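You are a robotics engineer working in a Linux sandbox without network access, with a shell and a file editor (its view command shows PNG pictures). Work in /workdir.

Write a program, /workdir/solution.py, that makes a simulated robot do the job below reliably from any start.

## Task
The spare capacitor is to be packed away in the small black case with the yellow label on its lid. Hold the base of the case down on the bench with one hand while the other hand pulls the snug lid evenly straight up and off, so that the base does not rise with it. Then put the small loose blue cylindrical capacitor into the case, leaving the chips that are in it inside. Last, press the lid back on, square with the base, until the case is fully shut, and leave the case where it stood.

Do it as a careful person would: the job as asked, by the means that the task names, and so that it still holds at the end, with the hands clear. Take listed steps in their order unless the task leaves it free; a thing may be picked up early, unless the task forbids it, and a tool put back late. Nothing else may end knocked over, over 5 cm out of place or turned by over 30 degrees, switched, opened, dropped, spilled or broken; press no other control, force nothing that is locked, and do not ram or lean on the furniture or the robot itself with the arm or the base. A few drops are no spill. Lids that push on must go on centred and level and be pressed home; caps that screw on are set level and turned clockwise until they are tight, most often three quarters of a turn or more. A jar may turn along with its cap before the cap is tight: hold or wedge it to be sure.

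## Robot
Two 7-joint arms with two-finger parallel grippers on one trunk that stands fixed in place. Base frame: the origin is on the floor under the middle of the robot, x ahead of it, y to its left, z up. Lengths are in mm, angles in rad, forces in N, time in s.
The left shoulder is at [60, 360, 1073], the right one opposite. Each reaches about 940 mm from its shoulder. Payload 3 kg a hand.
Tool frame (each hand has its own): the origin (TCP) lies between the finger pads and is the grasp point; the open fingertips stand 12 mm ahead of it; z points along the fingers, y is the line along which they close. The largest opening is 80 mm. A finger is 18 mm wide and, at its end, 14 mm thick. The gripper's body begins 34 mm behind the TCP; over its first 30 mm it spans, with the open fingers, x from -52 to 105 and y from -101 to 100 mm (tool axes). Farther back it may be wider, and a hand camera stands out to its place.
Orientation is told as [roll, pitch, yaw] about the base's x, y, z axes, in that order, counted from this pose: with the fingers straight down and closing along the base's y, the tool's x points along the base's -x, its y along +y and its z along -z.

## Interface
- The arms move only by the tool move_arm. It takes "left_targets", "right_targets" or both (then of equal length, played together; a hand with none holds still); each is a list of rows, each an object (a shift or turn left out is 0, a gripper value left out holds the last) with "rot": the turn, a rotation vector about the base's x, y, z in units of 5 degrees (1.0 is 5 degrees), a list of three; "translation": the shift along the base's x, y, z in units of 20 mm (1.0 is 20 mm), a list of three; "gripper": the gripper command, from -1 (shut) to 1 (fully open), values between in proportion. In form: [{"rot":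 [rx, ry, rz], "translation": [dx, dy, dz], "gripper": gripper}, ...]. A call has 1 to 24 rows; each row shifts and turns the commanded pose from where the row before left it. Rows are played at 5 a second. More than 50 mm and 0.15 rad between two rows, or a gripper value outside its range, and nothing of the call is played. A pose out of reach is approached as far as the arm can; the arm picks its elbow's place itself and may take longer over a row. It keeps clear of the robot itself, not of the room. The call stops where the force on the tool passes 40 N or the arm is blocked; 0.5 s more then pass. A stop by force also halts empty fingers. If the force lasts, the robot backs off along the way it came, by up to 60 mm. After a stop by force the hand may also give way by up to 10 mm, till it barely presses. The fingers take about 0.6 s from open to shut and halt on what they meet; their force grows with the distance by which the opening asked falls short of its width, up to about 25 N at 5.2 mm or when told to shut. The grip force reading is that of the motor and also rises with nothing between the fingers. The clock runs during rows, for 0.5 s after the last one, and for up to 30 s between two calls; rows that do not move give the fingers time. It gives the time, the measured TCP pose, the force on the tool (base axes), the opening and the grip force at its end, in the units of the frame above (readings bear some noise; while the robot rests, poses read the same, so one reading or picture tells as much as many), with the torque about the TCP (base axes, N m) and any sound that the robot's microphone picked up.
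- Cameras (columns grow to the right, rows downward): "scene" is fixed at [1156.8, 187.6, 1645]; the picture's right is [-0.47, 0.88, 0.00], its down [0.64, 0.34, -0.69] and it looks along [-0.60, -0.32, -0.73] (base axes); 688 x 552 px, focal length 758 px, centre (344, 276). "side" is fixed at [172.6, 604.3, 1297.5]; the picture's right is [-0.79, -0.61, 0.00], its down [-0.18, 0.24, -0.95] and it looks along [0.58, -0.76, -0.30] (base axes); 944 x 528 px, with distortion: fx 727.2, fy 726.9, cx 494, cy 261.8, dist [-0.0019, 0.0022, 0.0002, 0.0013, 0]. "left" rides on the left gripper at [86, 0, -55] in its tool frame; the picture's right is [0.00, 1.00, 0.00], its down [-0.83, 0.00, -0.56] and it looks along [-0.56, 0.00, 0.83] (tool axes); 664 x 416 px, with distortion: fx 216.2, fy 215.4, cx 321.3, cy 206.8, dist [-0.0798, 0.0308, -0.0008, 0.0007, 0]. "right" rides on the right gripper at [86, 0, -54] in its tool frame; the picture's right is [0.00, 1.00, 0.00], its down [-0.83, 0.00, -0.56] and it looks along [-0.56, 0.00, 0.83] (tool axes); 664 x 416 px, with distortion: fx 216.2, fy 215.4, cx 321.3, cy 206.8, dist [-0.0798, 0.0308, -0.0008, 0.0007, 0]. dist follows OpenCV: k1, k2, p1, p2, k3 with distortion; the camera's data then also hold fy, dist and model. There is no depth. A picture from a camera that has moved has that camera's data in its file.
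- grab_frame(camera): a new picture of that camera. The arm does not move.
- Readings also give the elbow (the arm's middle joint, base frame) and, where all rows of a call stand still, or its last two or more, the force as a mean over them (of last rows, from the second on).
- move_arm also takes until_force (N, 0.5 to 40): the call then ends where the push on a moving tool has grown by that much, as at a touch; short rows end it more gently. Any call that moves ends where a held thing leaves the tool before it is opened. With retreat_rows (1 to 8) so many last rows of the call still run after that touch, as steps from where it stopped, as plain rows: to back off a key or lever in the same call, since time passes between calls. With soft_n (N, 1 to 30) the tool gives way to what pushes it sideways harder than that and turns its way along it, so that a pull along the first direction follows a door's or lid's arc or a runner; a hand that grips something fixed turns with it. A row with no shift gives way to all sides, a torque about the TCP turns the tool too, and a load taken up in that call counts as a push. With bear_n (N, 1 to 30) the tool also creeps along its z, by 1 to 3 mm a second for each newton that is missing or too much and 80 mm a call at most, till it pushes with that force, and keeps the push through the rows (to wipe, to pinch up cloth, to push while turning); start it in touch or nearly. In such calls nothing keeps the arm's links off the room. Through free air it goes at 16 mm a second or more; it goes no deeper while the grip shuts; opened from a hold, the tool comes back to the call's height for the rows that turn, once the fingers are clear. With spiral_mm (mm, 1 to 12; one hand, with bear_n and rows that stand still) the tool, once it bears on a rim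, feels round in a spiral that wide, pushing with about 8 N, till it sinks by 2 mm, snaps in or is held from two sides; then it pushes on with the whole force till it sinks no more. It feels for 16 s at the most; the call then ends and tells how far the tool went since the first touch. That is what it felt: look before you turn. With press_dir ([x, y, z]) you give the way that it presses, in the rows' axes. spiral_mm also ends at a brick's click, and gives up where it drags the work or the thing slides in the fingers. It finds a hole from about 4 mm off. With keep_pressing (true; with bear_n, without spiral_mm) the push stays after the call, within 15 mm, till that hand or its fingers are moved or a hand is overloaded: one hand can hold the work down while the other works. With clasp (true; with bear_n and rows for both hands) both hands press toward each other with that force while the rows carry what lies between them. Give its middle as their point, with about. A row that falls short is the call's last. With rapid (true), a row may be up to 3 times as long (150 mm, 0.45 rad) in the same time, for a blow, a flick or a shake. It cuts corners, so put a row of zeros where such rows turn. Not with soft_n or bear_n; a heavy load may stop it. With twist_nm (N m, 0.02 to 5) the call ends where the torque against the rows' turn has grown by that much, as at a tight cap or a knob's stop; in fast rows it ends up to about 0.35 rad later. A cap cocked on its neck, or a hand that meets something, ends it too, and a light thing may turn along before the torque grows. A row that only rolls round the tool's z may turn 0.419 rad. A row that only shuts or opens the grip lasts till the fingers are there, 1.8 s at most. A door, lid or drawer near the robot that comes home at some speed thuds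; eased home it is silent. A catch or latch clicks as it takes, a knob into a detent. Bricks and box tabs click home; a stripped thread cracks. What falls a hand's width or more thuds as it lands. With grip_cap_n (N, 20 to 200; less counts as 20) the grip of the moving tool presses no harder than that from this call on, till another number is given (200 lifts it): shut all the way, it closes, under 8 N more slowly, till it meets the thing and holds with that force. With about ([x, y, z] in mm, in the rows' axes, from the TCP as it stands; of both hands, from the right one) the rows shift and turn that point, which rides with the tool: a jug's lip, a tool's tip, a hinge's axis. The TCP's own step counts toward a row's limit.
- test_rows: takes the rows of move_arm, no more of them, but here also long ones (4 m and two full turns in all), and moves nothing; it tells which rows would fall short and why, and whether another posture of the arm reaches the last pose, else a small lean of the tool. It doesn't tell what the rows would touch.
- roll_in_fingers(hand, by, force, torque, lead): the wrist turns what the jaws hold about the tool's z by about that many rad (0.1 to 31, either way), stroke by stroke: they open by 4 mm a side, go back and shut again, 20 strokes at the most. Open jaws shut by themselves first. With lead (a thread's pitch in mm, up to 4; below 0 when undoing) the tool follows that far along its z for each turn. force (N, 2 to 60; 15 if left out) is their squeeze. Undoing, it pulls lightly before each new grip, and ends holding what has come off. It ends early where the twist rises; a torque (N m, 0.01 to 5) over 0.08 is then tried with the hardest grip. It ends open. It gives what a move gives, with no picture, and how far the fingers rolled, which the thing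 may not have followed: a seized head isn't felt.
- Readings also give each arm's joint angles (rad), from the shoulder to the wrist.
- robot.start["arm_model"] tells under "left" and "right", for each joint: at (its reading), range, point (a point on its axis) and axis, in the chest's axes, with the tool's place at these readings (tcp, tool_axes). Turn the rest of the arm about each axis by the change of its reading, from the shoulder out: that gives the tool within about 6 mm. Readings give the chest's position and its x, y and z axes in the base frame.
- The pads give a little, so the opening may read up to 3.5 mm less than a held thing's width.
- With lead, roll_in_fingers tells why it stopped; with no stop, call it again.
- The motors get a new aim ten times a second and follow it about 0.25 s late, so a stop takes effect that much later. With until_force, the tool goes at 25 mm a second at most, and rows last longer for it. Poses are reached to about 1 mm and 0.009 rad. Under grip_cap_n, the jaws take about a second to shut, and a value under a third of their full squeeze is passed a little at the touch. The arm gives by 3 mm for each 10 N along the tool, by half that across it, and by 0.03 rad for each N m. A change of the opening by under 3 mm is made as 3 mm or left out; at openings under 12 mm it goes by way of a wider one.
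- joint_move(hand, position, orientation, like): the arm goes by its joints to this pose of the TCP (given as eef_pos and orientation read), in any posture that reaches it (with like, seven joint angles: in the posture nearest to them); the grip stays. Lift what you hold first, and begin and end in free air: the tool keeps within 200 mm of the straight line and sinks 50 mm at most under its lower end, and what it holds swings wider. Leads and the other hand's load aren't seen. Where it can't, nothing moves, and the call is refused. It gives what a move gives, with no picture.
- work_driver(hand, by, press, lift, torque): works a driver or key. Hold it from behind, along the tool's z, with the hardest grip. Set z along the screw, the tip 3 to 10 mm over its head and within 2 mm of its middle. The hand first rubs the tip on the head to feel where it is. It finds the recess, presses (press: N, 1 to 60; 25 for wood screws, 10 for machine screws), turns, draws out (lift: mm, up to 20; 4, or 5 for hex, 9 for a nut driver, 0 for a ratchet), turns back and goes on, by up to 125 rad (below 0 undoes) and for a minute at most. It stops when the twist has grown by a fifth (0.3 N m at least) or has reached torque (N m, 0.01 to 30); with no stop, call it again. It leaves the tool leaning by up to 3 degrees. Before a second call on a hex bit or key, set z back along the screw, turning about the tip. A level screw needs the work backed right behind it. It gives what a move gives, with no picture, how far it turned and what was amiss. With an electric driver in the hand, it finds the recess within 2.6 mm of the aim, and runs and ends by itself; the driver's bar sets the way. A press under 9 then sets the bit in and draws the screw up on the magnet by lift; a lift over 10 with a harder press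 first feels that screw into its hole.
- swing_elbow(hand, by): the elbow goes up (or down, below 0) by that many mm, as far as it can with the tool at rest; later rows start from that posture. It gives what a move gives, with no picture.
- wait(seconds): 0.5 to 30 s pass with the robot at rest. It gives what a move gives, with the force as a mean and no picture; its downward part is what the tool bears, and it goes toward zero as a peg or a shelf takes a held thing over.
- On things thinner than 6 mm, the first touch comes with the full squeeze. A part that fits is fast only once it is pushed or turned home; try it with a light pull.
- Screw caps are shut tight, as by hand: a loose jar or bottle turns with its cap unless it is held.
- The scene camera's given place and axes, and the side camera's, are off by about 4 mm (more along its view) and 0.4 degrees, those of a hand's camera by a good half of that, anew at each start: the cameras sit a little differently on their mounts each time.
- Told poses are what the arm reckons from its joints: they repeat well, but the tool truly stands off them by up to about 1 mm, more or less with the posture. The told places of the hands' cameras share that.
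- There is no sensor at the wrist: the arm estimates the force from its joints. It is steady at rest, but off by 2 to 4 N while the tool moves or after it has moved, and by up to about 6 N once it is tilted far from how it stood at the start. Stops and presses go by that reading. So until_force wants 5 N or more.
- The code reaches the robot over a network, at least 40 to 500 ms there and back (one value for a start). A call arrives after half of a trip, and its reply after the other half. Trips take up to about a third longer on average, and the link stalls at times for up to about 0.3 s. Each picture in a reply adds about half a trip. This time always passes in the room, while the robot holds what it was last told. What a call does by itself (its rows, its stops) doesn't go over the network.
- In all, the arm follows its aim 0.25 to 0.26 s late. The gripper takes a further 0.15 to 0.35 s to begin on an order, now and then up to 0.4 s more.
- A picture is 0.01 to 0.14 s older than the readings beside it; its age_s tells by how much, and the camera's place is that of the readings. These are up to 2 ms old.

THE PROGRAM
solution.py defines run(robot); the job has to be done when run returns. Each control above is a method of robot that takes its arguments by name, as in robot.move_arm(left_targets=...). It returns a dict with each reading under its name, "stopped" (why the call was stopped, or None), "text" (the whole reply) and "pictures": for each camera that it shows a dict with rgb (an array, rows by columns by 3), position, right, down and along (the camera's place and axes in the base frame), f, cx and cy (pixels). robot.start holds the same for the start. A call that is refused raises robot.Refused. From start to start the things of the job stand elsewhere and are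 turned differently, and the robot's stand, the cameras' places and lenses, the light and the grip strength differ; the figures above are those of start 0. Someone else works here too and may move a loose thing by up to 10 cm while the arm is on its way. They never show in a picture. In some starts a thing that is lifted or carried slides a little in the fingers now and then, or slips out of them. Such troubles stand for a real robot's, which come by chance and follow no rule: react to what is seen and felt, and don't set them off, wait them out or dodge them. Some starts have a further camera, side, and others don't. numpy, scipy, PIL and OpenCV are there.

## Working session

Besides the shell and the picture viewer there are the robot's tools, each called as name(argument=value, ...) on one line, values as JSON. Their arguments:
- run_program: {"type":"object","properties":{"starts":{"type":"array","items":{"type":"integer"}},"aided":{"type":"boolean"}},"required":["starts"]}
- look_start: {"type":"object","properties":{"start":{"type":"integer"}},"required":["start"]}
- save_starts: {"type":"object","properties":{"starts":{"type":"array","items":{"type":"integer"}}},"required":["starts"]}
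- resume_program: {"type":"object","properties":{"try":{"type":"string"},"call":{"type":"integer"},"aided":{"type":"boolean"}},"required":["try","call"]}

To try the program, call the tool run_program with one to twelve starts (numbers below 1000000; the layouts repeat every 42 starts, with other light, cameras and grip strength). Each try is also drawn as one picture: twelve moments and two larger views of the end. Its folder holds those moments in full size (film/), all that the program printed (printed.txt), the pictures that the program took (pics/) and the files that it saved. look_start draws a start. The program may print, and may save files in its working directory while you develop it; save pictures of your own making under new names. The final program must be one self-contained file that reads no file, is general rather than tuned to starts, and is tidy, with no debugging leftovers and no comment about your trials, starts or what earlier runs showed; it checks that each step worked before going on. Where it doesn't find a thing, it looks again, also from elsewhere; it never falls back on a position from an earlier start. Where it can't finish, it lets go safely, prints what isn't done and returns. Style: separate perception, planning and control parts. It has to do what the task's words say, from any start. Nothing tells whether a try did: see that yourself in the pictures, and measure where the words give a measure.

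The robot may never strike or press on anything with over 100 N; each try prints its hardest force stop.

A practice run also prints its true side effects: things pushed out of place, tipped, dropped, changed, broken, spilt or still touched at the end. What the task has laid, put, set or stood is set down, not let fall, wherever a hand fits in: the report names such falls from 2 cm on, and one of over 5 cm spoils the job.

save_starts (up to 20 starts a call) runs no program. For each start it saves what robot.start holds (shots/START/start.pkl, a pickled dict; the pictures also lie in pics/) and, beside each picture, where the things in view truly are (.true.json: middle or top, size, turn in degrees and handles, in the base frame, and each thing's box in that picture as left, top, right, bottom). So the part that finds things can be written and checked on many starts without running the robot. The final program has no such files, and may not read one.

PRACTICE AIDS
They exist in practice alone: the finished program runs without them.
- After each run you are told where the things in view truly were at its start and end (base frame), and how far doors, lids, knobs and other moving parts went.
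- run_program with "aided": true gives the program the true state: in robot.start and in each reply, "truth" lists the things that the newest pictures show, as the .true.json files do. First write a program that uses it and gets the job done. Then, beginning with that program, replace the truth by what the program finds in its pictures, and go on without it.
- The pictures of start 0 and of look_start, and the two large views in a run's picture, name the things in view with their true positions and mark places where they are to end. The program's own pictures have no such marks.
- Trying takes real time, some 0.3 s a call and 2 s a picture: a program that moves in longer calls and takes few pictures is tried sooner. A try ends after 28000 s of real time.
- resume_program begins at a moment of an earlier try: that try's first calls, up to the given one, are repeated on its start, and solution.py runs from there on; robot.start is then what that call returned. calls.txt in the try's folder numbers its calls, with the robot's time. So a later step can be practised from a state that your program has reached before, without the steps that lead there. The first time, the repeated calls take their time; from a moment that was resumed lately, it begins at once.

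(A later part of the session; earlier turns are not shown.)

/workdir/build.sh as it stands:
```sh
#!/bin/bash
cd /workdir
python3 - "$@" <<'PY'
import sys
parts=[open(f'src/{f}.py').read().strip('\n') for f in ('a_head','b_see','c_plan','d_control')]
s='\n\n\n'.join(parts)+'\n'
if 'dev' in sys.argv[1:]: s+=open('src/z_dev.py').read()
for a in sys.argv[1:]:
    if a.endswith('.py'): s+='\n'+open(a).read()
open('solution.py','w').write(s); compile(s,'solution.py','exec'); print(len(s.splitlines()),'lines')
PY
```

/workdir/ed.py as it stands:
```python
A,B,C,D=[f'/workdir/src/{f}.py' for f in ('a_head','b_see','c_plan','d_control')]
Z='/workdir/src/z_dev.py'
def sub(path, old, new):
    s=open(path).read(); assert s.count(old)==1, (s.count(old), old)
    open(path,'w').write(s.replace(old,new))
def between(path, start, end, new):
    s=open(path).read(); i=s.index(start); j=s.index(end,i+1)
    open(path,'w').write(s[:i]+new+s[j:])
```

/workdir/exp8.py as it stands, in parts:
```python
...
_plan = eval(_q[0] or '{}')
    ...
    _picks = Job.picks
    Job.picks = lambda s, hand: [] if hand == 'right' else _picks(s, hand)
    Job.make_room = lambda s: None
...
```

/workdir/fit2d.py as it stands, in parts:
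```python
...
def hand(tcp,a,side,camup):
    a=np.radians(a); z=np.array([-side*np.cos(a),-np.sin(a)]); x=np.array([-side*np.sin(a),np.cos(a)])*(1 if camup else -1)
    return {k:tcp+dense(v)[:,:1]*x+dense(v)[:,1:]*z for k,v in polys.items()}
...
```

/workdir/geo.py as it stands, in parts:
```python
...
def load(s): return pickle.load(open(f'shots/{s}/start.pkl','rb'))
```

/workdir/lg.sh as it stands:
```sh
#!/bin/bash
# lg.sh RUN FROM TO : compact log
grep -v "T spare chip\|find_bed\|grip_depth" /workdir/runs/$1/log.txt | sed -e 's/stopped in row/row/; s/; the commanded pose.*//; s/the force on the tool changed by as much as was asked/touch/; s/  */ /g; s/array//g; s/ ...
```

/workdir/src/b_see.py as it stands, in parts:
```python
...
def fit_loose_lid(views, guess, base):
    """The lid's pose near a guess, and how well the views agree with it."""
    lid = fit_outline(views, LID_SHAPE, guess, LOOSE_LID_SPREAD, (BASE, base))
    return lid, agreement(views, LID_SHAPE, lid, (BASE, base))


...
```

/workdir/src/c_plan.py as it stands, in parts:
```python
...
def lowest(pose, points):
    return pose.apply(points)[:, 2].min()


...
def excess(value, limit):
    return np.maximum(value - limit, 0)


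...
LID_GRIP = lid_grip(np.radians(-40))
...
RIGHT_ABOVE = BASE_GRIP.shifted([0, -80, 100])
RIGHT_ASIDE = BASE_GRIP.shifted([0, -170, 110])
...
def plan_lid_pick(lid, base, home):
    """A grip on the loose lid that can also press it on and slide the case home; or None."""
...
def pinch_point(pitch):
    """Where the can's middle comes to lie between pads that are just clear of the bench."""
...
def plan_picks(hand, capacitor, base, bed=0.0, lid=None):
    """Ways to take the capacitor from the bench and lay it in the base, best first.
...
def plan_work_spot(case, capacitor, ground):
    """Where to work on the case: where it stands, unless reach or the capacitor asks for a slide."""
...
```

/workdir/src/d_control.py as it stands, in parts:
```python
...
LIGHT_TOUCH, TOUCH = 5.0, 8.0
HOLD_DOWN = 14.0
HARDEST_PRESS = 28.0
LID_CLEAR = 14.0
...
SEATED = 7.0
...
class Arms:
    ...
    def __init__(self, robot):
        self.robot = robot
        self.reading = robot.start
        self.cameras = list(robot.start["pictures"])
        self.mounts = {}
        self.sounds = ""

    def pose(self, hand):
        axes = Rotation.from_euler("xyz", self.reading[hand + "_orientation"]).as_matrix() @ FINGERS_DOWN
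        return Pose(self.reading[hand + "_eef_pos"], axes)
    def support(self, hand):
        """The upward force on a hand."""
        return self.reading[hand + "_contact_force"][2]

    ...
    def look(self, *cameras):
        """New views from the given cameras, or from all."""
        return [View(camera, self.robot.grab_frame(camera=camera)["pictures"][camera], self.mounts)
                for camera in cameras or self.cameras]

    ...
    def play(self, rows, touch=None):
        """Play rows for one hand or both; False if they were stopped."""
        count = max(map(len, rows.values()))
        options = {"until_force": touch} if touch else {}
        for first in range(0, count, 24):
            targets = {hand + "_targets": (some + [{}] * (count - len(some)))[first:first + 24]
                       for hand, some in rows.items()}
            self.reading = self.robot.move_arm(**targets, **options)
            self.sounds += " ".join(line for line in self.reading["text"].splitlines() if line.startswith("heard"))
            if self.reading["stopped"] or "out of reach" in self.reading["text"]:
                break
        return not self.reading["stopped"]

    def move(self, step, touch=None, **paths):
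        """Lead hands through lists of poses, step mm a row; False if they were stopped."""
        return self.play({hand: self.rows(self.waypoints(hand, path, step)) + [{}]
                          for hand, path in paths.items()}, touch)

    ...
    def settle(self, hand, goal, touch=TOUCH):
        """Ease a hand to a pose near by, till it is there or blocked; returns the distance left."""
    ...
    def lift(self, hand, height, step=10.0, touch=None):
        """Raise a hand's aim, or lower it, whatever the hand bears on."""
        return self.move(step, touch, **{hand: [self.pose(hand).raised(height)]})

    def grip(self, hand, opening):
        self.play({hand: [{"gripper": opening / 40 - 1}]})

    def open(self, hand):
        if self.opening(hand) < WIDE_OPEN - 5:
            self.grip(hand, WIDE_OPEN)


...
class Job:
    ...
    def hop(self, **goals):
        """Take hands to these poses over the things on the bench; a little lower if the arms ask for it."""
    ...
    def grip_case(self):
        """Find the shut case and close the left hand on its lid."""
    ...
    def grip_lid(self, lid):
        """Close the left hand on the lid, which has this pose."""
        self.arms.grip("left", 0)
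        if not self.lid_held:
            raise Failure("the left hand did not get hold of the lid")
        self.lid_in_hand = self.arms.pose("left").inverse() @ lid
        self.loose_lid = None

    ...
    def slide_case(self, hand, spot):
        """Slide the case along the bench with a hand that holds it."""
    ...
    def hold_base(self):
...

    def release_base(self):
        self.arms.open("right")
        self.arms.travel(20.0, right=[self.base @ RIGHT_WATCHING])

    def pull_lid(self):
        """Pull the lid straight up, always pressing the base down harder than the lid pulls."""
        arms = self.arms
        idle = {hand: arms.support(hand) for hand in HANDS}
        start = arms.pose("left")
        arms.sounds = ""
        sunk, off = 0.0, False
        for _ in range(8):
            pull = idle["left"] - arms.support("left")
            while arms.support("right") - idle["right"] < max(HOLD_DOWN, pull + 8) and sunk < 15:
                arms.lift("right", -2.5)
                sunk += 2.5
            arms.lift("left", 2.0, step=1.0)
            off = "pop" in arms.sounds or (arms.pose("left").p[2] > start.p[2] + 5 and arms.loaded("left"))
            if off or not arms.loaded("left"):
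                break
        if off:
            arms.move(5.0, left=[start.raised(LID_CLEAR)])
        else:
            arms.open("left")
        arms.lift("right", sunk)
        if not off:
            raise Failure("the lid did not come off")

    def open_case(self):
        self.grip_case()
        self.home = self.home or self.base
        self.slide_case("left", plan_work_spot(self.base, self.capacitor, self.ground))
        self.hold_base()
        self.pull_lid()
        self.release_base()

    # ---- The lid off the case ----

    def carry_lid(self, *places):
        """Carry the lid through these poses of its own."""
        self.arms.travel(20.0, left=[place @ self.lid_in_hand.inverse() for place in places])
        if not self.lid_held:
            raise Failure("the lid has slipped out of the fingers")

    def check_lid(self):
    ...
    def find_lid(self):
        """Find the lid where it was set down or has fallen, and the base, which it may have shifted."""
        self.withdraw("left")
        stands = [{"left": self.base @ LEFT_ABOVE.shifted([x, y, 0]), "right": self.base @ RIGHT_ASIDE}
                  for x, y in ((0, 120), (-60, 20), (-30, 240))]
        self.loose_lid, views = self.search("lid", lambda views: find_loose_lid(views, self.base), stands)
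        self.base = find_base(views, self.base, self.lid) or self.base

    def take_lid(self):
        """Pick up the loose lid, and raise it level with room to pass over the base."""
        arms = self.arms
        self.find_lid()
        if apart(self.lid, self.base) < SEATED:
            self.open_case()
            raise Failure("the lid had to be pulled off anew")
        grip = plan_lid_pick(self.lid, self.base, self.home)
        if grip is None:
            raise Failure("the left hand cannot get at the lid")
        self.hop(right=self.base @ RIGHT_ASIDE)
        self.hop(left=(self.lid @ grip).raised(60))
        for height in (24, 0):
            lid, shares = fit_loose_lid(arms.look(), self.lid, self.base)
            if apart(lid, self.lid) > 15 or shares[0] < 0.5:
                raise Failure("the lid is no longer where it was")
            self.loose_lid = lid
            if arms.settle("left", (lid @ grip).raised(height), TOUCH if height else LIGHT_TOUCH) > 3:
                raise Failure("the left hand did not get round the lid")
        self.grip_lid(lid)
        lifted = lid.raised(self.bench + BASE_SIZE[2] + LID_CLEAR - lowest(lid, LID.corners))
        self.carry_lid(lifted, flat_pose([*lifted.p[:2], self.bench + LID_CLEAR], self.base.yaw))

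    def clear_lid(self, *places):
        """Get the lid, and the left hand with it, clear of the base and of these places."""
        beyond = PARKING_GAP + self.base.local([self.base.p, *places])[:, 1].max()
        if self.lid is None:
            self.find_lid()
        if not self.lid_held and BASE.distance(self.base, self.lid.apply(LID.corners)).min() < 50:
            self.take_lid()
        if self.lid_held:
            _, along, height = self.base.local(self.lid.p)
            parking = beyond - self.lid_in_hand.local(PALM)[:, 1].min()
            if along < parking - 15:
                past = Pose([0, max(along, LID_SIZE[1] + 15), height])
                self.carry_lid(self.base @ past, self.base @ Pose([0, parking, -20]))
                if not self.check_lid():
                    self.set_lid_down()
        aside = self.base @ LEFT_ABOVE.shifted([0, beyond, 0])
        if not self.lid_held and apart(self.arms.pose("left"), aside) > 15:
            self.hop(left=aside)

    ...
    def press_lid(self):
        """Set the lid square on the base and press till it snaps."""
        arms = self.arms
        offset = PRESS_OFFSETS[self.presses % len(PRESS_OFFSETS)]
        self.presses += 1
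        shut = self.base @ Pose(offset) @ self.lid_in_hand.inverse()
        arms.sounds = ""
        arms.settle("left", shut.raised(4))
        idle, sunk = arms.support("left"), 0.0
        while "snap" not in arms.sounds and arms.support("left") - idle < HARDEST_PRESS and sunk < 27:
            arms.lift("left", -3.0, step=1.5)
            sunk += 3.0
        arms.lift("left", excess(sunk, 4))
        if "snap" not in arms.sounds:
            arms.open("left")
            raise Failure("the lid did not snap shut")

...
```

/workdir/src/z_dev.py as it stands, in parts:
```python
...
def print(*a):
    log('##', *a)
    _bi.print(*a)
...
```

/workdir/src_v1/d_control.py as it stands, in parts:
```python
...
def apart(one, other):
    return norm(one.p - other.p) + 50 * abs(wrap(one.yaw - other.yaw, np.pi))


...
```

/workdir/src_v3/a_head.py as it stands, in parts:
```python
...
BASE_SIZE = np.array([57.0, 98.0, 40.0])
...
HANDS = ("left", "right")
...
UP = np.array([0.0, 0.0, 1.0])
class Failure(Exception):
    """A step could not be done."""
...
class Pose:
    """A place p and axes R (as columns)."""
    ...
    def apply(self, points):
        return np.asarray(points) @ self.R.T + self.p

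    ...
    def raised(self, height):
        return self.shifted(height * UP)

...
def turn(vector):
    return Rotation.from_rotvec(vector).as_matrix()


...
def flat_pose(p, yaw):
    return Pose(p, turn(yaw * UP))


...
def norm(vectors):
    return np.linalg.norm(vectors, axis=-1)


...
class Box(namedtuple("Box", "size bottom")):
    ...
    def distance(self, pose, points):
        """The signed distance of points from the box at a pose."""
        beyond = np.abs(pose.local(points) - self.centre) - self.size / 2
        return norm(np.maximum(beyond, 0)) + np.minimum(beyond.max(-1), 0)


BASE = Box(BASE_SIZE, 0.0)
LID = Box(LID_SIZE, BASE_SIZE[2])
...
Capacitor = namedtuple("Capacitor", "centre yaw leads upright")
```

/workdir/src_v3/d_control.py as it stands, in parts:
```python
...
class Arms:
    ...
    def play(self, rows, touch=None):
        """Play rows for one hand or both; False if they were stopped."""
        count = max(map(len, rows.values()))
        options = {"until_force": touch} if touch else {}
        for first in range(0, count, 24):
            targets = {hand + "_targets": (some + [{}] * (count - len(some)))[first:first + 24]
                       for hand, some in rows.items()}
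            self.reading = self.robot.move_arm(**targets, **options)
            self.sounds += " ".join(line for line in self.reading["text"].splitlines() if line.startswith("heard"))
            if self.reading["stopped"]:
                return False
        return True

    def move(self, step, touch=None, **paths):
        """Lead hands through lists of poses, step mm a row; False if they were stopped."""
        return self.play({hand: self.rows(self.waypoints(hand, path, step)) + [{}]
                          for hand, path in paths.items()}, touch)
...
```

```bash
cd /workdir && python3 - <<'E'
from ed import *
sub(D,'''        self.sounds = ""

    def pose(''','''        self.sounds = ""
        self.sunk = dict.fromkeys(HANDS, 0.0)

    def pose(''')
sub(D,'''            if self.reading["stopped"] or "out of reach" in self.reading["text"]:
                break
        return not self.reading["stopped"]
''','''            if self.reading["stopped"]:
                self.sunk = dict.fromkeys(HANDS, 0.0)
                return False
            if "out of reach" in self.reading["text"]:
                break
        return True
''')
sub(D,'''    def grip(self, hand, opening):''','''    def press(self, hand, depth):
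        """Lower the aim of a hand that bears on something; a stop puts the aim back to the hand."""
        self.sunk[hand] += depth
        return self.lift(hand, -depth, 1.5)

    def relieve(self, hand, keep=0.0):
        """Raise the aim of a pressing hand again, but for the depth to keep."""
        depth, self.sunk[hand] = excess(self.sunk[hand], keep), 0.0
        self.lift(hand, depth)

    def grip(self, hand, opening):''')
between(D,'    def pull_lid(','    # ---- The lid off the case','''    def pull_lid(self):
        """Pull the lid straight up, always pressing the base down harder than the lid pulls."""
        arms = self.arms
        idle = {hand: arms.support(hand) for hand in HANDS}
        start = arms.pose("left")
        arms.sounds = ""
        for _ in range(8):
            pull = idle["left"] - arms.support("left")
            for _ in range(6):
                if arms.support("right") - idle["right"] < max(HOLD_DOWN, pull + 8) and arms.sunk["right"] < 15:
                    arms.press("right", 2.5)
            arms.lift("left", 2.0, step=1.0)
            if not self.lid_held:
                break
            if "pop" in arms.sounds or arms.pose("left").p[2] > start.p[2] + 5:
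                arms.move(5.0, left=[start.raised(LID_CLEAR)])
                return
        raise Failure("the lid did not come off")

    def take_lid_off(self):
        """With the left hand on the lid, hold the base down and pull; let go of both if that fails."""
        try:
            self.slide_case("left", plan_work_spot(self.base, self.capacitor, self.ground))
            self.hold_base()
            self.pull_lid()
        except Failure:
            self.arms.open("left")
            raise
        finally:
            self.release_base()

    def open_case(self):
        self.grip_case()
        self.home = self.home or self.base
        self.take_lid_off()

''')
sub(D,'''    def release_base(self):
        self.arms.open("right")
''','''    def release_base(self):
        self.arms.relieve("right")
        self.arms.open("right")
''')
between(D,'    def take_lid(self):','    def clear_lid(','''    def take_lid(self):
        """Pick up the loose lid, or pull it off if it fell back into place, and raise it clear of the base."""
        arms = self.arms
        self.find_lid()
        seated = apart(self.lid, self.base) < SEATED
        grip = LID_GRIP if seated else plan_lid_pick(self.lid, self.base, self.home)
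        if grip is None:
            raise Failure("the left hand cannot get at the lid")
        self.hop(right=self.base @ (RIGHT_ABOVE if seated else RIGHT_ASIDE))
        self.hop(left=(self.lid @ grip).raised(60))
        for height in (24, 0):
            lid, shares = fit_loose_lid(arms.look(), self.lid, self.base)
            if apart(lid, self.lid) > 15 or shares[0] < 0.5:
                raise Failure("the lid is no longer where it was")
            self.loose_lid = lid
            if arms.settle("left", (lid @ grip).raised(height), TOUCH if height else LIGHT_TOUCH) > 3:
                raise Failure("the left hand did not get round the lid")
        self.grip_lid(lid)
        if seated:
            self.take_lid_off()
            self.carry_lid(self.base.raised(LID_CLEAR))
        else:
            lifted = lid.raised(self.bench + BASE_SIZE[2] + LID_CLEAR - lowest(lid, LID.corners))
            self.carry_lid(lifted, flat_pose([*lifted.p[:2], self.bench + LID_CLEAR], self.base.yaw))

''')
between(D,'''        idle, sunk = arms.support("left"), 0.0''','''        if "snap" not in arms.sounds:''','''        idle = arms.support("left")
        for _ in range(9):
            if "snap" in arms.sounds or arms.support("left") - idle > HARDEST_PRESS or not arms.press("left", 3.0):
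                break
        arms.relieve("left", keep=4.0)
''')
E
./build.sh dev exp8.py; sed -n '/def let_go/,$p' src/d_control.py
```

```text
1669 lines
    def let_go(self, hand):
        """Lower what a hand holds till it rests, open the hand and raise it."""
        arms = self.arms
        if arms.loaded(hand):
            arms.lift(hand, -70, 2.0, LIGHT_TOUCH)
            arms.grip(hand, min(arms.opening(hand) + 14, WIDE_OPEN))
        if self.base:
            arms.lift(hand, excess(self.bench + CROSSING_HEIGHT, arms.pose(hand).p[2]), 15.0)


def run(robot):
    job = Job(robot)
    steps = [("taking the lid off", job.open_case, 4),
             ("getting the lid out of the way", job.capacitor_packed, 3),
             ("putting the capacitor into the case", job.pack_capacitor, 12),
             ("pressing the lid back on", job.shut_case, 8),
             ("leaving the case where it stood", job.leave_case, 3)]
    for index, (_, step, tries) in enumerate(steps):
        try:
            persist(step, tries)
        except (Failure, robot.Refused) as failure:
            for hand in HANDS:
                job.let_go(hand)
            print("Not done: %s (%s)." % ("; ".join(name for name, _, _ in steps[index:]), failure))
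            return
    print("The capacitor is in the case, and the case is shut where it stood.")
```

```bash
cd /workdir && python3 - <<'E'
from ed import *
sub(D,'''            if not self.lid_held:
                break
            if "pop" in arms.sounds or arms.pose("left").p[2] > start.p[2] + 5:
                arms.move(5.0, left=[start.raised(LID_CLEAR)])
                return
''','''            if "pop" in arms.sounds or (self.lid_held and arms.pose("left").p[2] > start.p[2] + 5):
                arms.move(5.0, left=[start.raised(LID_CLEAR)])
                return
            if not self.lid_held:
                break
''')
sub('exp8.py',"Job.picks = lambda s, hand: [] if hand == 'right' else _picks(s, hand)","Job.picks = lambda s, hand: [] if hand == 'right' and 'place' not in _plan else _picks(s, hand)")
E
./build.sh dev exp8.py; cat > queue.txt <<'E'
{'lid_back': 3.5, 'noside': 1}
{'lid_out': 3.5, 'noside': 1}
{'offset': [0,-6,0]}
{'offset': [4,0,0], 'noside': 1}
{'lefty': 1, 'place': (-75,40,0)}
{'lefty': 1, 'place': (-60,-90,20), 'noside': 1}
E
```

```text
1669 lines
```

run_program(starts=[34,35,36,37,38,39], aided=true)

```text
start 34: the program ran to its end; ended at 296 s after 192 calls; force stops 0; side effects: none; picture: runs/021_start34/film.png
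truly, at the start (base frame, mm): black chip case middle [779.0, 149.0, 870.0], turned 0.0 degrees; spare capacitor middle [753.0, -232.0, 855.0], turned -94.0 degrees; chip case lid middle [779.0, 149.0, 896.0], turned 0.0 degrees
truly, at the end (base frame, mm): black chip case middle [779.0, 149.0, 870.0], turned 0.0 degrees; chip case lid middle [779.0, 149.0, 896.0], turned 0.0 degrees; new relay middle [986.0, -103.0, 863.0], turned -96.0 degrees; new relay middle [1006.0, -105.0, 863.0], turned -96.0 degrees; iron cord middle [1026.0, 196.0, 856.0]; control board middle [1015.0, -81.0, 869.0], turned -96.0 degrees; pliers middle [963.0, 391.0, 858.0], turned -70.0 degrees; lacquer brush middle [1048.0, 78.0, 854.0], turned 2.0 degrees; flux brush middle [1048.0, 98.0, 854.0], turned 2.0 degrees; cover flap middle [1072.0, -92.0, 880.0], turned to -0.0 degrees (shut 0.0, open 110.0); old relay middle [994.0, -204.0, 861.0], turned 15.0 degrees; small solder reel middle [1095.0, 35.0, 866.0], turned -90.0 degrees; old relay middle [1016.0, -202.0, 861.0], turned -135.0 degrees; silicone work mat middle [1068.0, -162.0, 857.0], turned -90.0 degrees; preheater power key middle [971.0, 500.0, 876.0], slid to -0.0 (shut 0.0, open 2.0); tip tinner tin middle [1130.0, -32.0, 871.0], turned -70.0 degrees
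truly, parts that move: cover flap turns from 0 (shut) to 110 (open) degrees: -0 at the start, -0 to -0 on the way, -0 at the end; preheater power key slides from 0 (shut) to 2 (open) mm: -0 at the start, -0 to -0 on the way, -0 at the end; preheater dial turns from 0 (shut) to 240 (open) degrees: 0 at the start, 0 to 0 on the way, 0 at the end
Trying again: the capacitor is no longer where it was.
Trying again: emulated placing.
Trying again: a move was cut short: stopped in row 6 (left hand): the held thing left the tool; the commanded pose is now the measured one.
The capacitor is in the case, and the case is shut where it stood.

start 35: the program ran to its end; ended at 168 s after 146 calls; force stops 0; side effects: none; picture: runs/021_start35/film.png
truly, at the start (base frame, mm): black chip case middle [829.0, 49.0, 870.0], turned 0.0 degrees; spare capacitor middle [787.0, -225.0, 855.0], turned 172.0 degrees; chip case lid middle [829.0, 49.0, 896.0], turned 0.0 degrees
truly, at the end (base frame, mm): black chip case middle [829.0, 49.0, 870.0], turned 0.0 degrees; spare capacitor middle [835.0, 51.0, 883.0], turned -174.0 degrees; chip case lid middle [829.0, 49.0, 896.0], turned 0.0 degrees; new relay middle [1036.0, -203.0, 863.0], turned -96.0 degrees; new relay middle [1056.0, -205.0, 863.0], turned -96.0 degrees; iron cord middle [1076.0, 96.0, 856.0]; control board middle [1065.0, -181.0, 869.0], turned -96.0 degrees; lacquer brush middle [1098.0, -22.0, 854.0], turned 2.0 degrees; pliers middle [1013.0, 291.0, 858.0], turned -70.0 degrees; flux brush middle [1098.0, -2.0, 854.0], turned 2.0 degrees; cover flap middle [1122.0, -192.0, 880.0], turned to -0.0 degrees (shut 0.0, open 110.0); small solder reel middle [1145.0, -65.0,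 866.0], turned -90.0 degrees; silicone work mat middle [1118.0, -262.0, 857.0], turned -90.0 degrees; tip tinner tin middle [1180.0, -132.0, 871.0], turned -70.0 degrees; soldering iron middle [1201.0, 185.0, 891.0], turned -90.0 degrees; module cover middle [1167.0, -198.0, 880.0], turned -97.0 degrees
truly, parts that move: cover flap turns from 0 (shut) to 110 (open) degrees: -0 at the start, -0 to -0 on the way, -0 at the end; preheater dial turns from 0 (shut) to 240 (open) degrees: 0 at the start, 0 to 0 on the way, 0 at the end; preheater power key slides from 0 (shut) to 2 (open) mm: -0 at the start, -0 to -0 on the way, -0 at the end
Trying again: the capacitor is no longer where it was.
Trying again: the lid did not snap shut.
The capacitor is in the case, and the case is shut where it stood.

start 36: the program ran to its end; ended at 206 s after 144 calls; force stops 0; side effects: none; picture: runs/021_start36/film.png
truly, at the start (base frame, mm): black chip case middle [829.0, 99.0, 870.0], turned 0.0 degrees; spare capacitor middle [763.0, 13.0, 855.0], turned -61.0 degrees; chip case lid middle [829.0, 99.0, 896.0], turned 0.0 degrees
truly, at the end (base frame, mm): black chip case middle [828.0, 98.0, 870.0], turned 0.0 degrees; spare capacitor middle [848.0, 89.0, 883.0], turned -98.0 degrees; chip case lid middle [828.0, 98.0, 896.0], turned 0.0 degrees; new relay middle [1036.0, -153.0, 863.0], turned -96.0 degrees; iron cord middle [1076.0, 146.0, 856.0]; new relay middle [1056.0, -155.0, 863.0], turned -96.0 degrees; pliers middle [1013.0, 341.0, 858.0], turned -70.0 degrees; control board middle [1065.0, -131.0, 869.0], turned -96.0 degrees; lacquer brush middle [1098.0, 28.0, 854.0], turned 2.0 degrees; flux brush middle [1098.0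, 48.0, 854.0], turned 2.0 degrees; old relay middle [1044.0, -254.0, 861.0], turned 15.0 degrees; cover flap middle [1122.0, -142.0, 880.0], turned to -0.0 degrees (shut 0.0, open 110.0); small solder reel middle [1145.0, -15.0, 866.0], turned -90.0 degrees; old relay middle [1066.0, -252.0, 861.0], turned -135.0 degrees; preheater power key middle [1021.0, 450.0, 876.0], slid to -0.0 (shut 0.0, open 2.0); soldering iron middle [1201.0, 235.0, 891.0], turned -90.0 degrees
truly, parts that move: cover flap turns from 0 (shut) to 110 (open) degrees: -0 at the start, -0 to -0 on the way, -0 at the end; preheater power key slides from 0 (shut) to 2 (open) mm: -0 at the start, -0 to -0 on the way, -0 at the end; preheater dial turns from 0 (shut) to 240 (open) degrees: 0 at the start, 0 to 0 on the way, 0 at the end
Trying again: a move was cut short: emulated drop.
Trying again: a move was cut short: stopped in row 10 (right hand): the held thing left the tool; the commanded pose is now the measured one.
Trying again: a move was cut short: stopped in row 4 (left hand): the held thing left the tool; the commanded pose is now the measured one.
The capacitor is in the case, and the case is shut where it stood.

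start 37: the program ran to its end; ended at 173 s after 135 calls; force stops 0; side effects: none; picture: runs/021_start37/film.png
truly, at the start (base frame, mm): black chip case middle [778.0, 99.0, 870.0], turned 0.0 degrees; spare capacitor middle [805.0, -341.0, 855.0], turned 36.0 degrees; chip case lid middle [779.0, 99.0, 896.0], turned 0.0 degrees
truly, at the end (base frame, mm): black chip case middle [783.0, 99.0, 870.0], turned 0.0 degrees; spare capacitor middle [790.0, 100.0, 883.0], turned 177.0 degrees; chip case lid middle [783.0, 99.0, 896.0], turned 0.0 degrees; new relay middle [986.0, -153.0, 863.0], turned -96.0 degrees; new relay middle [1006.0, -155.0, 863.0], turned -96.0 degrees; control board middle [1015.0, -131.0, 869.0], turned -96.0 degrees; iron cord middle [1026.0, 146.0, 856.0]; lacquer brush middle [1048.0, 28.0, 854.0], turned 2.0 degrees; pliers middle [963.0, 342.0, 858.0], turned -70.0 degrees; flux brush middle [1048.0, 48.0, 854.0], turned 2.0 degrees; cover flap middle [1072.0, -141.0, 880.0], turned to -0.0 degrees (shut 0.0, open 110.0); old relay middle [994.0, -253.0, 861.0], turned 15.0 degrees; small solder reel middle [1095.0, -15.0, 866.0], turned -90.0 degrees; old relay middle [1016.0, -251.0, 861.0], turned -135.0 degrees; silicone work mat middle [1068.0, -212.0, 857.0], turned -90.0 degrees; tip tinner tin middle [1130.0, -82.0, 871.0], turned -70.0 degrees
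truly, parts that move: cover flap turns from 0 (shut) to 110 (open) degrees: -0 at the start, -0 to -0 on the way, -0 at the end; preheater dial turns from 0 (shut) to 240 (open) degrees: 0 at the start, 0 to 0 on the way, 0 at the end; preheater power key slides from 0 (shut) to 2 (open) mm: -0 at the start, -0 to -0 on the way, -0 at the end
Trying again: emulated placing.
The capacitor is in the case, and the case is shut where it stood.

start 38: the program ran to its end; ended at 175 s after 129 calls; force stops 0; side effects: none; picture: runs/021_start38/film.png
truly, at the start (base frame, mm): black chip case middle [829.0, 99.0, 870.0], turned 0.0 degrees; spare capacitor middle [715.0, 101.0, 855.0], turned 142.0 degrees; chip case lid middle [829.0, 99.0, 896.0], turned 0.0 degrees
truly, at the end (base frame, mm): black chip case middle [828.0, 100.0, 870.0], turned 0.0 degrees; spare capacitor middle [837.0, 98.0, 883.0], turned 172.0 degrees; chip case lid middle [828.0, 100.0, 896.0], turned 0.0 degrees; new relay middle [1036.0, -153.0, 863.0], turned -96.0 degrees; iron cord middle [1076.0, 146.0, 856.0]; pliers middle [1013.0, 341.0, 858.0], turned -70.0 degrees; new relay middle [1056.0, -155.0, 863.0], turned -96.0 degrees; control board middle [1065.0, -131.0, 869.0], turned -96.0 degrees; lacquer brush middle [1098.0, 28.0, 854.0], turned 2.0 degrees; flux brush middle [1098.0, 48.0, 854.0], turned 2.0 degrees; old relay middle [1044.0, -254.0, 861.0], turned 15.0 degrees; cover flap middle [1122.0, -142.0, 880.0], turned to -0.0 degrees (shut 0.0, open 110.0); small solder reel middle [1145.0, -15.0, 866.0], turned -90.0 degrees; preheater power key middle [1021.0, 450.0, 876.0], slid to -0.0 (shut 0.0, open 2.0); soldering iron middle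 [1201.0, 235.0, 891.0], turned -90.0 degrees; silicone work mat middle [1118.0, -212.0, 857.0], turned -90.0 degrees
truly, parts that move: cover flap turns from 0 (shut) to 110 (open) degrees: -0 at the start, -0 to -0 on the way, -0 at the end; preheater dial turns from 0 (shut) to 240 (open) degrees: 0 at the start, 0 to 0 on the way, 0 at the end; preheater power key slides from 0 (shut) to 2 (open) mm: -0 at the start, -0 to -0 on the way, -0 at the end
Trying again: a move was cut short: emulated drop.
The capacitor is in the case, and the case is shut where it stood.

start 39: the program ran to its end; ended at 163 s after 149 calls; force stops 0; side effects: none; picture: runs/021_start39/film.png
truly, at the start (base frame, mm): black chip case middle [828.0, 149.0, 870.0], turned 0.0 degrees; spare capacitor middle [737.0, 96.0, 855.0], turned 44.0 degrees
truly, at the end (base frame, mm): black chip case middle [829.0, 149.0, 870.0], turned 0.0 degrees; chip case lid middle [829.0, 149.0, 896.0], turned 0.0 degrees; new relay middle [1036.0, -103.0, 863.0], turned -96.0 degrees; iron cord middle [1076.0, 196.0, 856.0]; new relay middle [1056.0, -105.0, 863.0], turned -96.0 degrees; pliers middle [1013.0, 392.0, 858.0], turned -70.0 degrees; control board middle [1065.0, -81.0, 869.0], turned -96.0 degrees; lacquer brush middle [1098.0, 78.0, 854.0], turned 2.0 degrees; flux brush middle [1098.0, 98.0, 854.0], turned 2.0 degrees; cover flap middle [1122.0, -91.0, 880.0], turned to -0.0 degrees (shut 0.0, open 110.0); small solder reel middle [1145.0, 35.0, 866.0], turned -90.0 degrees; preheater power key middle [1020.0, 500.0, 876.0], slid to -0.0 (shut 0.0, open 2.0); silicone work mat middle [1118.0, -162.0, 857.0], turned -90.0 degrees; soldering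 iron middle [1201.0, 285.0, 891.0], turned -90.0 degrees; tip tinner tin middle [1180.0, -32.0, 871.0], turned -70.0 degrees; module cover middle [1167.0, -98.0, 880.0], turned -97.0 degrees
truly, parts that move: cover flap turns from 0 (shut) to 110 (open) degrees: -0 at the start, -0 to -0 on the way, -0 at the end; preheater power key slides from 0 (shut) to 2 (open) mm: -0 at the start, -0 to -0 on the way, -0 at the end; preheater dial turns from 0 (shut) to 240 (open) degrees: 0 at the start, 0 to 0 on the way, 0 at the end
Trying again: the capacitor is no longer where it was.
Trying again: the lid did not snap shut.
The capacitor is in the case, and the case is shut where it stood.
```

```bash
cd /workdir && for s in 34 35 36 37 38 39; do echo "== $s"; ./lg.sh 021_start$s 1 400 150 | grep "##\|heard\|T black\|STOP\|out of reach" | cut -c1-135; done
```

```text
== 34
## Trying emulation {'lefty': 1, 'place': (-75, 40, 0)}
 T black chip case [779. 149. 870. 0. 0.]
 #13 t21 lift<grip_case | L [778.9, 151.3, 916.2] Fz2.1 o24.1 g0.1 STOP: row 10 (left hand): touch
 #29 t48 lift<pull_lid | L [778.6, 151.2, 909.8] Fz0.2 o57.0 g24.2 TEXT: heard: pop
## Trying again: the capacitor is no longer where it was.
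## Trying again: emulated placing.
 #148 t237 travel<carry_lid | L [779.7, 161.2, 919.0] Fz-0.8 o39.5 g0.0 STOP: row 6 (left hand): the held thing left the tool
## Trying again: a move was cut short: row 6 (left hand): the held thing left the tool
 #184 t286 lift<press | L [779.3, 150.0, 904.8] Fz12.9 o57.0 g24.0 TEXT: heard: snap
## The capacitor is in the case, and the case is shut where it stood.
== 35
## Trying emulation {'offset': [4, 0, 0], 'noside': 1}
 T black chip case [829. 49. 870. 0. 0.]
 #11 t13 lift<grip_case | L [827.6, 49.6, 916.7] Fz0.4 o23.8 g0.1 STOP: row 8 (left hand): touch
 #27 t34 lift<pull_lid | L [827.5, 48.8, 910.1] Fz-2.3 o57.1 g43.0 TEXT: heard: pop
## Trying again: the capacitor is no longer where it was.
 #55 t71 settle<take_capacitor | R [865.3, -228.1, 864.0] Fz1.3 o23.5 g0.1 STOP: row 3 (right hand): touch
 T black chip case [827. 49. 870. 0. 0.]
## Trying again: the lid did not snap shut.
 T black chip case [830. 49. 870. -1. 0.]
 T black chip case [827. 50. 870. 0. 0.]
 #138 t161 lift<press | L [828.2, 49.4, 908.0] Fz16.8 o56.8 g42.8 TEXT: heard: snap
 T black chip case [829. 49. 870. 0. 0.]
## The capacitor is in the case, and the case is shut where it stood.
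== 36
## Trying emulation {'lid_out': 3.5, 'noside': 1}
 T black chip case [829. 99. 870. 0. 0.]
 #13 t19 lift<grip_case | L [828.8, 99.9, 916.2] Fz3.0 o24.0 g0.1 STOP: row 8 (left hand): touch
 T black chip case [813. 99. 870. 0. 0.]
 #30 t47 lift<pull_lid | L [811.5, 99.6, 909.4] Fz0.0 o57.1 g29.9 TEXT: heard: pop
## Trying again: a move was cut short: emulated drop.
 #92 t137 travel<lay_capacitor | R [797.8, 79.8, 918.8] Fz-0.1 o8.2 g0.1 STOP: row 10 (right hand): the held thing left the tool
## Trying again: a move was cut short: row 10 (right hand): the held thing left the tool
 #99 t152 travel<carry_lid | L [812.0, 219.7, 915.0] Fz1.5 o34.9 g0.0 STOP: row 4 (left hand): the held thing left the tool
## Trying again: a move was cut short: row 4 (left hand): the held thing left the tool
 #136 t196 lift<press | L [812.0, 97.9, 904.5] Fz13.4 o57.1 g30.3 TEXT: heard: snap
 T black chip case [828. 99. 870. 0. 0.]
## The capacitor is in the case, and the case is shut where it stood.
== 37
## Trying emulation {'lefty': 1, 'place': (-60, -90, 20), 'noside': 1}
 T black chip case [778. 99. 870. 0. 0.]
 #11 t14 lift<grip_case | L [778.8, 100.8, 917.0] Fz0.5 o23.6 g0.4 STOP: row 9 (left hand): touch
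 T black chip case [780. 99. 870. 0. 0.]
 #26 t34 lift<pull_lid | L [778.8, 100.4, 910.3] Fz-1.5 o57.2 g23.8 TEXT: heard: pop
## Trying again: emulated placing.
 #128 t166 lift<press | L [780.9, 99.5, 906.2] Fz12.0 o57.2 g24.7 TEXT: heard: snap
 T black chip case [783. 99. 870. 0. 0.]
## The capacitor is in the case, and the case is shut where it stood.
== 38
## Trying emulation {'lid_back': 3.5, 'noside': 1}
 T black chip case [829. 99. 870. 0. 0.]
 #11 t15 lift<grip_case | L [829.0, 101.5, 916.8] Fz1.0 o23.8 g0.1 STOP: row 7 (left hand): touch
 T black chip case [812. 99. 870. 0. 0.]
 #27 t40 lift<pull_lid | L [811.7, 100.8, 909.3] Fz-1.0 o57.1 g36.2 TEXT: heard: pop
 #48 t73 settle<take_capacitor | R [707.7, 107.7, 864.5] Fz1.8 o24.1 g0.1 STOP: row 6 (right hand): touch
## Trying again: a move was cut short: emulated drop.
 #121 t165 lift<press | L [812.0, 100.1, 905.0] Fz11.7 o57.1 g36.4 TEXT: heard: snap
 T black chip case [828. 99. 870. 0. 0.]
## The capacitor is in the case, and the case is shut where it stood.
== 39
## Trying emulation {'offset': [0, -6, 0]}
 T black chip case [828. 149. 870. 0. 0.]
 #13 t15 lift<grip_case | L [827.1, 150.6, 917.2] Fz-0.1 o23.8 g0.1 STOP: row 9 (left hand): touch
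 T black chip case [805. 117. 870. 0. 0.]
 #31 t40 lift<pull_lid | L [804.8, 118.7, 910.5] Fz-1.5 o57.0 g38.7 TEXT: heard: pop
 T black chip case [807. 118. 870. 0. 0.]
 T black chip case [805. 118. 870. 0. 0.]
## Trying again: the capacitor is no longer where it was.
 T black chip case [807. 118. 870. 0. 0.]
 T black chip case [805. 118. 870. 0. 0.]
## Trying again: the lid did not snap shut.
 #140 t154 lift<press | L [805.8, 117.2, 907.0] Fz9.8 o56.8 g38.5 TEXT: heard: snap
 T black chip case [829. 149. 870. 0. 0.]
## The capacitor is in the case, and the case is shut where it stood.
```

```bash
cd /workdir && ./lg.sh 021_start37 1 400 150 | sed -n '5,6p;12,26p' | cut -c1-120; ./lg.sh 021_start37 1 400 150 | tail -28 | cut -c1-130
```

```text
 ~ find_case [781.13 99.41 848.59] rot [-0. 0. -0.46] [1. 0.94 0.93]
 #4 t6 travel<hop | L [782.0, 162.9, 1004.6] Fz-1.0 o80.0 g0.0 | R [749.5, -47.4, 975.9] Fz0.4 o80.0 g0.1
 #11 t14 lift<grip_case | L [778.8, 100.8, 917.0] Fz0.5 o23.6 g0.4 STOP: row 9 (left hand): touch
 #12 t15 lift<grip_case | L [778.8, 100.7, 924.8] Fz-2.5 o23.6 g0.0
 #13 t16 grip<open | L [778.8, 100.7, 924.7] Fz-2.5 o80.0 g0.0
 ~ confirm [778.57 98.51 850.03] -> [779. 98.92 850.07] rot [ 0. 0. -0.07] [1. 0.92]
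 #16 t19 settle<grip_case | L [779.6, 101.0, 906.0] Fz-0.8 o80.0 g0.1
 #17 t21 grip<grip_lid | L [779.6, 101.0, 906.0] Fz-0.8 o57.2 g24.0
 #18 t22 travel<hold_base | R [778.4, 18.3, 885.8] Fz1.2 o80.0 g0.1
 #19 t25 settle<hold_base | R [779.2, 52.5, 875.9] Fz1.6 o80.0 g0.0
 #20 t26 grip<hold_base | R [779.1, 52.4, 876.1] Fz1.7 o56.6 g24.1
 #21 t28 lift<press | R [779.2, 52.4, 876.0] Fz5.2 o56.6 g24.0
 #22 t29 lift<press | R [779.2, 52.4, 876.0] Fz8.3 o56.6 g23.7
 #23 t30 lift<press | R [779.4, 52.5, 875.9] Fz12.8 o56.6 g23.6
 T black chip case [780. 99. 870. 0. 0.]
 #24 t31 lift<press | R [779.6, 52.7, 875.9] Fz15.9 o56.6 g24.4
 #25 t32 lift<pull_lid | L [779.7, 101.2, 906.2] Fz-2.8 o57.2 g23.7
 T chip case lid [780. 270. 910. 0. 0.]
 #108 t150 travel<carry_lid | L [779.9, 213.4, 920.2] Fz-2.0 o57.2 g24.2
 T chip case lid [780. 213. 910. 0. 0.]
 ~ find_held_lid [780.19 213.15 910.66] rot [ 0.09 -0.33 0.4 ] change [0.19 0.21 0.44] [0.93 0.86 0.73]
 #112 t151 travel<carry_lid | L [778.8, 213.5, 919.2] Fz-1.4 o57.2 g24.2
 #113 t153 travel<hop | R [780.3, -26.4, 975.8] Fz0.6 o16.9 g0.0
 #114 t155 travel<watch_base | R [780.0, 13.0, 895.9] Fz1.6 o16.9 g0.0
 ~ find_base [779.95 98.84 850.11] rot [0. 0. 0.25] [1. 1. 0.37]
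 #118 t157 travel<carry_lid | L [779.9, 98.8, 919.5] Fz-2.6 o57.2 g24.4
 T chip case lid [780. 98. 909. 0. 0.]
 ~ find_held_lid [780.46 98.33 909.32] rot [0.25 0.1 0.48] change [ 0.17 -0.2 -0.63] [0.9 0.48 0.4 ]
 #122 t160 settle<press_lid | L [780.1, 99.2, 911.2] Fz-1.4 o57.2 g23.8
 T chip case lid [780. 99. 901. 0. 0.]
 #123 t161 settle<press_lid | L [778.6, 99.7, 909.9] Fz-1.9 o57.2 g24.1
 #124 t162 settle<press_lid | L [779.8, 99.5, 910.0] Fz-2.0 o57.2 g24.3
 #125 t163 lift<press | L [779.7, 99.6, 907.7] Fz-1.0 o57.2 g24.0
 T chip case lid [780. 99. 897. 0. 0.]
 #126 t164 lift<press | L [780.0, 99.6, 907.4] Fz4.0 o57.2 g24.4
 #127 t165 lift<press | L [780.1, 99.6, 907.2] Fz8.3 o57.2 g23.7
 #128 t166 lift<press | L [780.9, 99.5, 906.2] Fz12.0 o57.2 g24.7 TEXT: heard: snap
 #129 t168 lift<relieve | L [779.9, 99.4, 906.6] Fz-0.2 o57.2 g23.8
 #130 t169 travel<leave_case | R [780.8, -27.9, 976.3] Fz1.3 o16.9 g0.1
 #131 t170 grip<open | L [779.6, 99.8, 906.6] Fz-0.4 o80.0 g0.0
 T black chip case [783. 99. 870. 0. 0.]
 T spare capacitor [790. 100. 883. 177. 11.]
 T chip case lid [783. 99. 896. 0. 0.]
 #132 t172 travel<withdraw | L [779.4, 159.4, 1006.0] Fz-0.9 o80.0 g0.0
## The capacitor is in the case, and the case is shut where it stood.
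```

```bash
cd /workdir && for r in 020_start26 020_start28 021_start34 021_start35 021_start39; do echo "== $r"; ./lg.sh $r 1 400 150 | grep -B5 -m1 "capacitor is no longer" | grep "T spare\|find_again\|find_cap\|hop" | cut -c1-110;  grep -m1 "T spare cap" runs/$r/log.txt; done
```

```text
== 020_start26
 ~ find_again (([ 826.02, -239.8 ]), 54, '', np.float64(-1.0), '')
 T spare capacitor [ 894. -289. 855. 49. 146.]
 ~ find_capacitors [(([ 901.81, -285.93]), 232, 1)]
 ~ find_again (([ 901.81, -285.93]), 232, '', 1, '')
        T spare capacitor [ 822. -243.  855.   53.    0.]
== 020_start28
 ~ find_again (([671.1 , -6.87]), 22, '', np.float64(0.0), '')
 T spare capacitor [ 678. 79. 855. -126. 124.]
 ~ find_capacitors [(([672.32, 69.56]), 52, 1)]
 ~ find_again (([672.32, 69.56]), 52, '', 1, '')
        T spare capacitor [ 678.   -2.  855. -157.    0.]
== 021_start34
 T spare capacitor [ 810. -236. 855. -133. 34.]
 ~ find_capacitors [(([ 806.39, -241.72]), 47, 1)]
 ~ find_again (([ 806.39, -241.72]), 47, '', 1, '')
        T spare capacitor [ 753. -232.  855.  -94.    0.]
== 021_start35
 ~ find_again (([ 777.62, -223. ]), 353, '', np.float64(0.0), '')
 T spare capacitor [ 877. -230. 855. 172. 11.]
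 ~ find_capacitors [(([ 871. , -228.2]), 172, -1)]
 ~ find_again (([ 871. , -228.2]), 172, '', -1, '')
        T spare capacitor [ 787. -225.  855.  172.    0.]
== 021_start39
 ~ find_again (([739.71, 100.71]), 44, '', np.float64(0.0), '')
 T spare capacitor [770. 33. 855. 144. 11.]
 ~ find_capacitors [(([762.21, 35.26]), 145, -1)]
 ~ find_again (([762.21, 35.26]), 145, '', -1, '')
        T spare capacitor [737.  96. 855.  44.   0.]
```

```bash
cd /workdir && cat > cover.py <<'E'
import sys, json, pickle
from multiprocessing import Pool
for f in ('a_head','b_see','c_plan'): exec(open(f'src/{f}.py').read())
base=flat_pose([805,110,850],0)
def f(xy):
    x,y=xy; out=0
    if BASE.distance(base,np.array([x,y,855.]))<8: return -1
    for yaw in np.radians(np.arange(0,180,20)):
        c=Capacitor(np.array([x,y,855.]),yaw,0,False)
        out+=bool(plan_picks('right',c,base) or plan_picks('left',c,base))
    return out
xs=range(840,981,15); ys=range(-440,261,50)
with Pool(8) as p: r=p.map(f,[(x,y) for x in xs for y in ys])
print('    ',' '.join('%4d'%y for y in ys))
for i,x in enumerate(xs): print(x,'',' '.join('%4d'%v for v in r[i*len(ys):(i+1)*len(ys)]))
P=[]
for s in range(40):
    t=json.load(open(f'shots/{s}/pics/000_scene.true.json'))['things']
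    T={x['name']:x for x in t}
    if 'spare capacitor' in T: P.append(T['spare capacitor']['centre'][:2]+[T['black chip case']['centre'][0]])
P=np.array(P); d=norm(P[:,:2]-[60,-360]); print([tuple(int(v) for v in P[i])+(int(d[i]),) for i in np.argsort(-d)[:14]])
E
nproc; time python3 cover.py
```

```text
2
     -440 -390 -340 -290 -240 -190 -140  -90  -40   10   60  110  160  210  260
840     9    9    9    9    9    9    9    9    9    9   -1   -1   -1    9    9
855     9    9    9    9    9    9    9    9    9    9    6    5    8    9    9
870     9    9    9    9    9    9    9    9    9    7    6    8    9    9    9
885     9    9    9    9    9    9    9    9    9    7    0    5    9    9    9
900     9    9    9    9    9    9    9    9    7    6    0    0    9    9    9
915     9    9    9    9    9    9    9    7    6    0    6    7    8    9    9
930     9    9    9    9    9    8    7    6    0    0    0    6    7    8    9
945     8    7    9    8    8    7    6    0    0    0    0    0    7    7    8
960     7    7    7    7    7    6    0    0    0    0    0    0    0    7    7
975     0    6    6    0    0    0    0    0    0    0    0    0    0    0    0
[(860, 46, 779, 897), (845, -21, 828, 855), (832, -10, 829, 847), (864, -125, 829, 837), (868, -161, 729, 832), (788, 15, 729, 818), (698, 151, 779, 817), (737, 96, 828, 816), (839, -119, 729, 815), (788, 5, 729, 814), (809, -45, 729, 812), (777, 2, 729, 803), (845, -192, 829, 802), (715, 101, 829, 800)]
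real	0m51.868s
user	1m39.834s
sys	0m1.225s
```

```bash
cd /workdir && grep -h "T spare chip" runs/021_start37/log.txt | head -3; python3 - <<'E'
import glob,json
for f in glob.glob('/workdir/runs/020_start32/**/*.true.json',recursive=True)[:1]: print(f)
E
cat >> exp8.py <<'E'
if _plan.get('at'):
    _rel = plan_release
    def plan_release(hand, base, bed, pitch):
        cost, pose = _rel(hand, base, bed, pitch)
        if 'lay_capacitor' in [x.name for x in _tb.extract_stack()][-3:] and 'at' in _plan:
            x, y, z, yaw = _plan.pop('at'); c = pose.apply(pinch_point(pitch)); R = turn(np.radians(yaw) * UP) @ pose.R
            pose = Pose(base.apply([x, y, 0]) * [1, 1, 0] + (c[2] + z) * UP - R @ pinch_point(pitch), R)
        return cost, pose
E
./build.sh dev exp8.py; cat > queue.txt <<'E'
{'at': (0,21,4,0)}
{'at': (0,-21,6,30)}
{'at': (18,0,14,0)}
{'at': (-18,0,14,0)}
{'at': (0,-42,14,0)}
E
```

```text
        T spare chip1 [778. 120. 880.  -4.   0.]
        T spare chip1 [779.  78. 880.   5.   0.]
        T spare chip2 [778. 120. 880.  -4.   0.]
1677 lines
```

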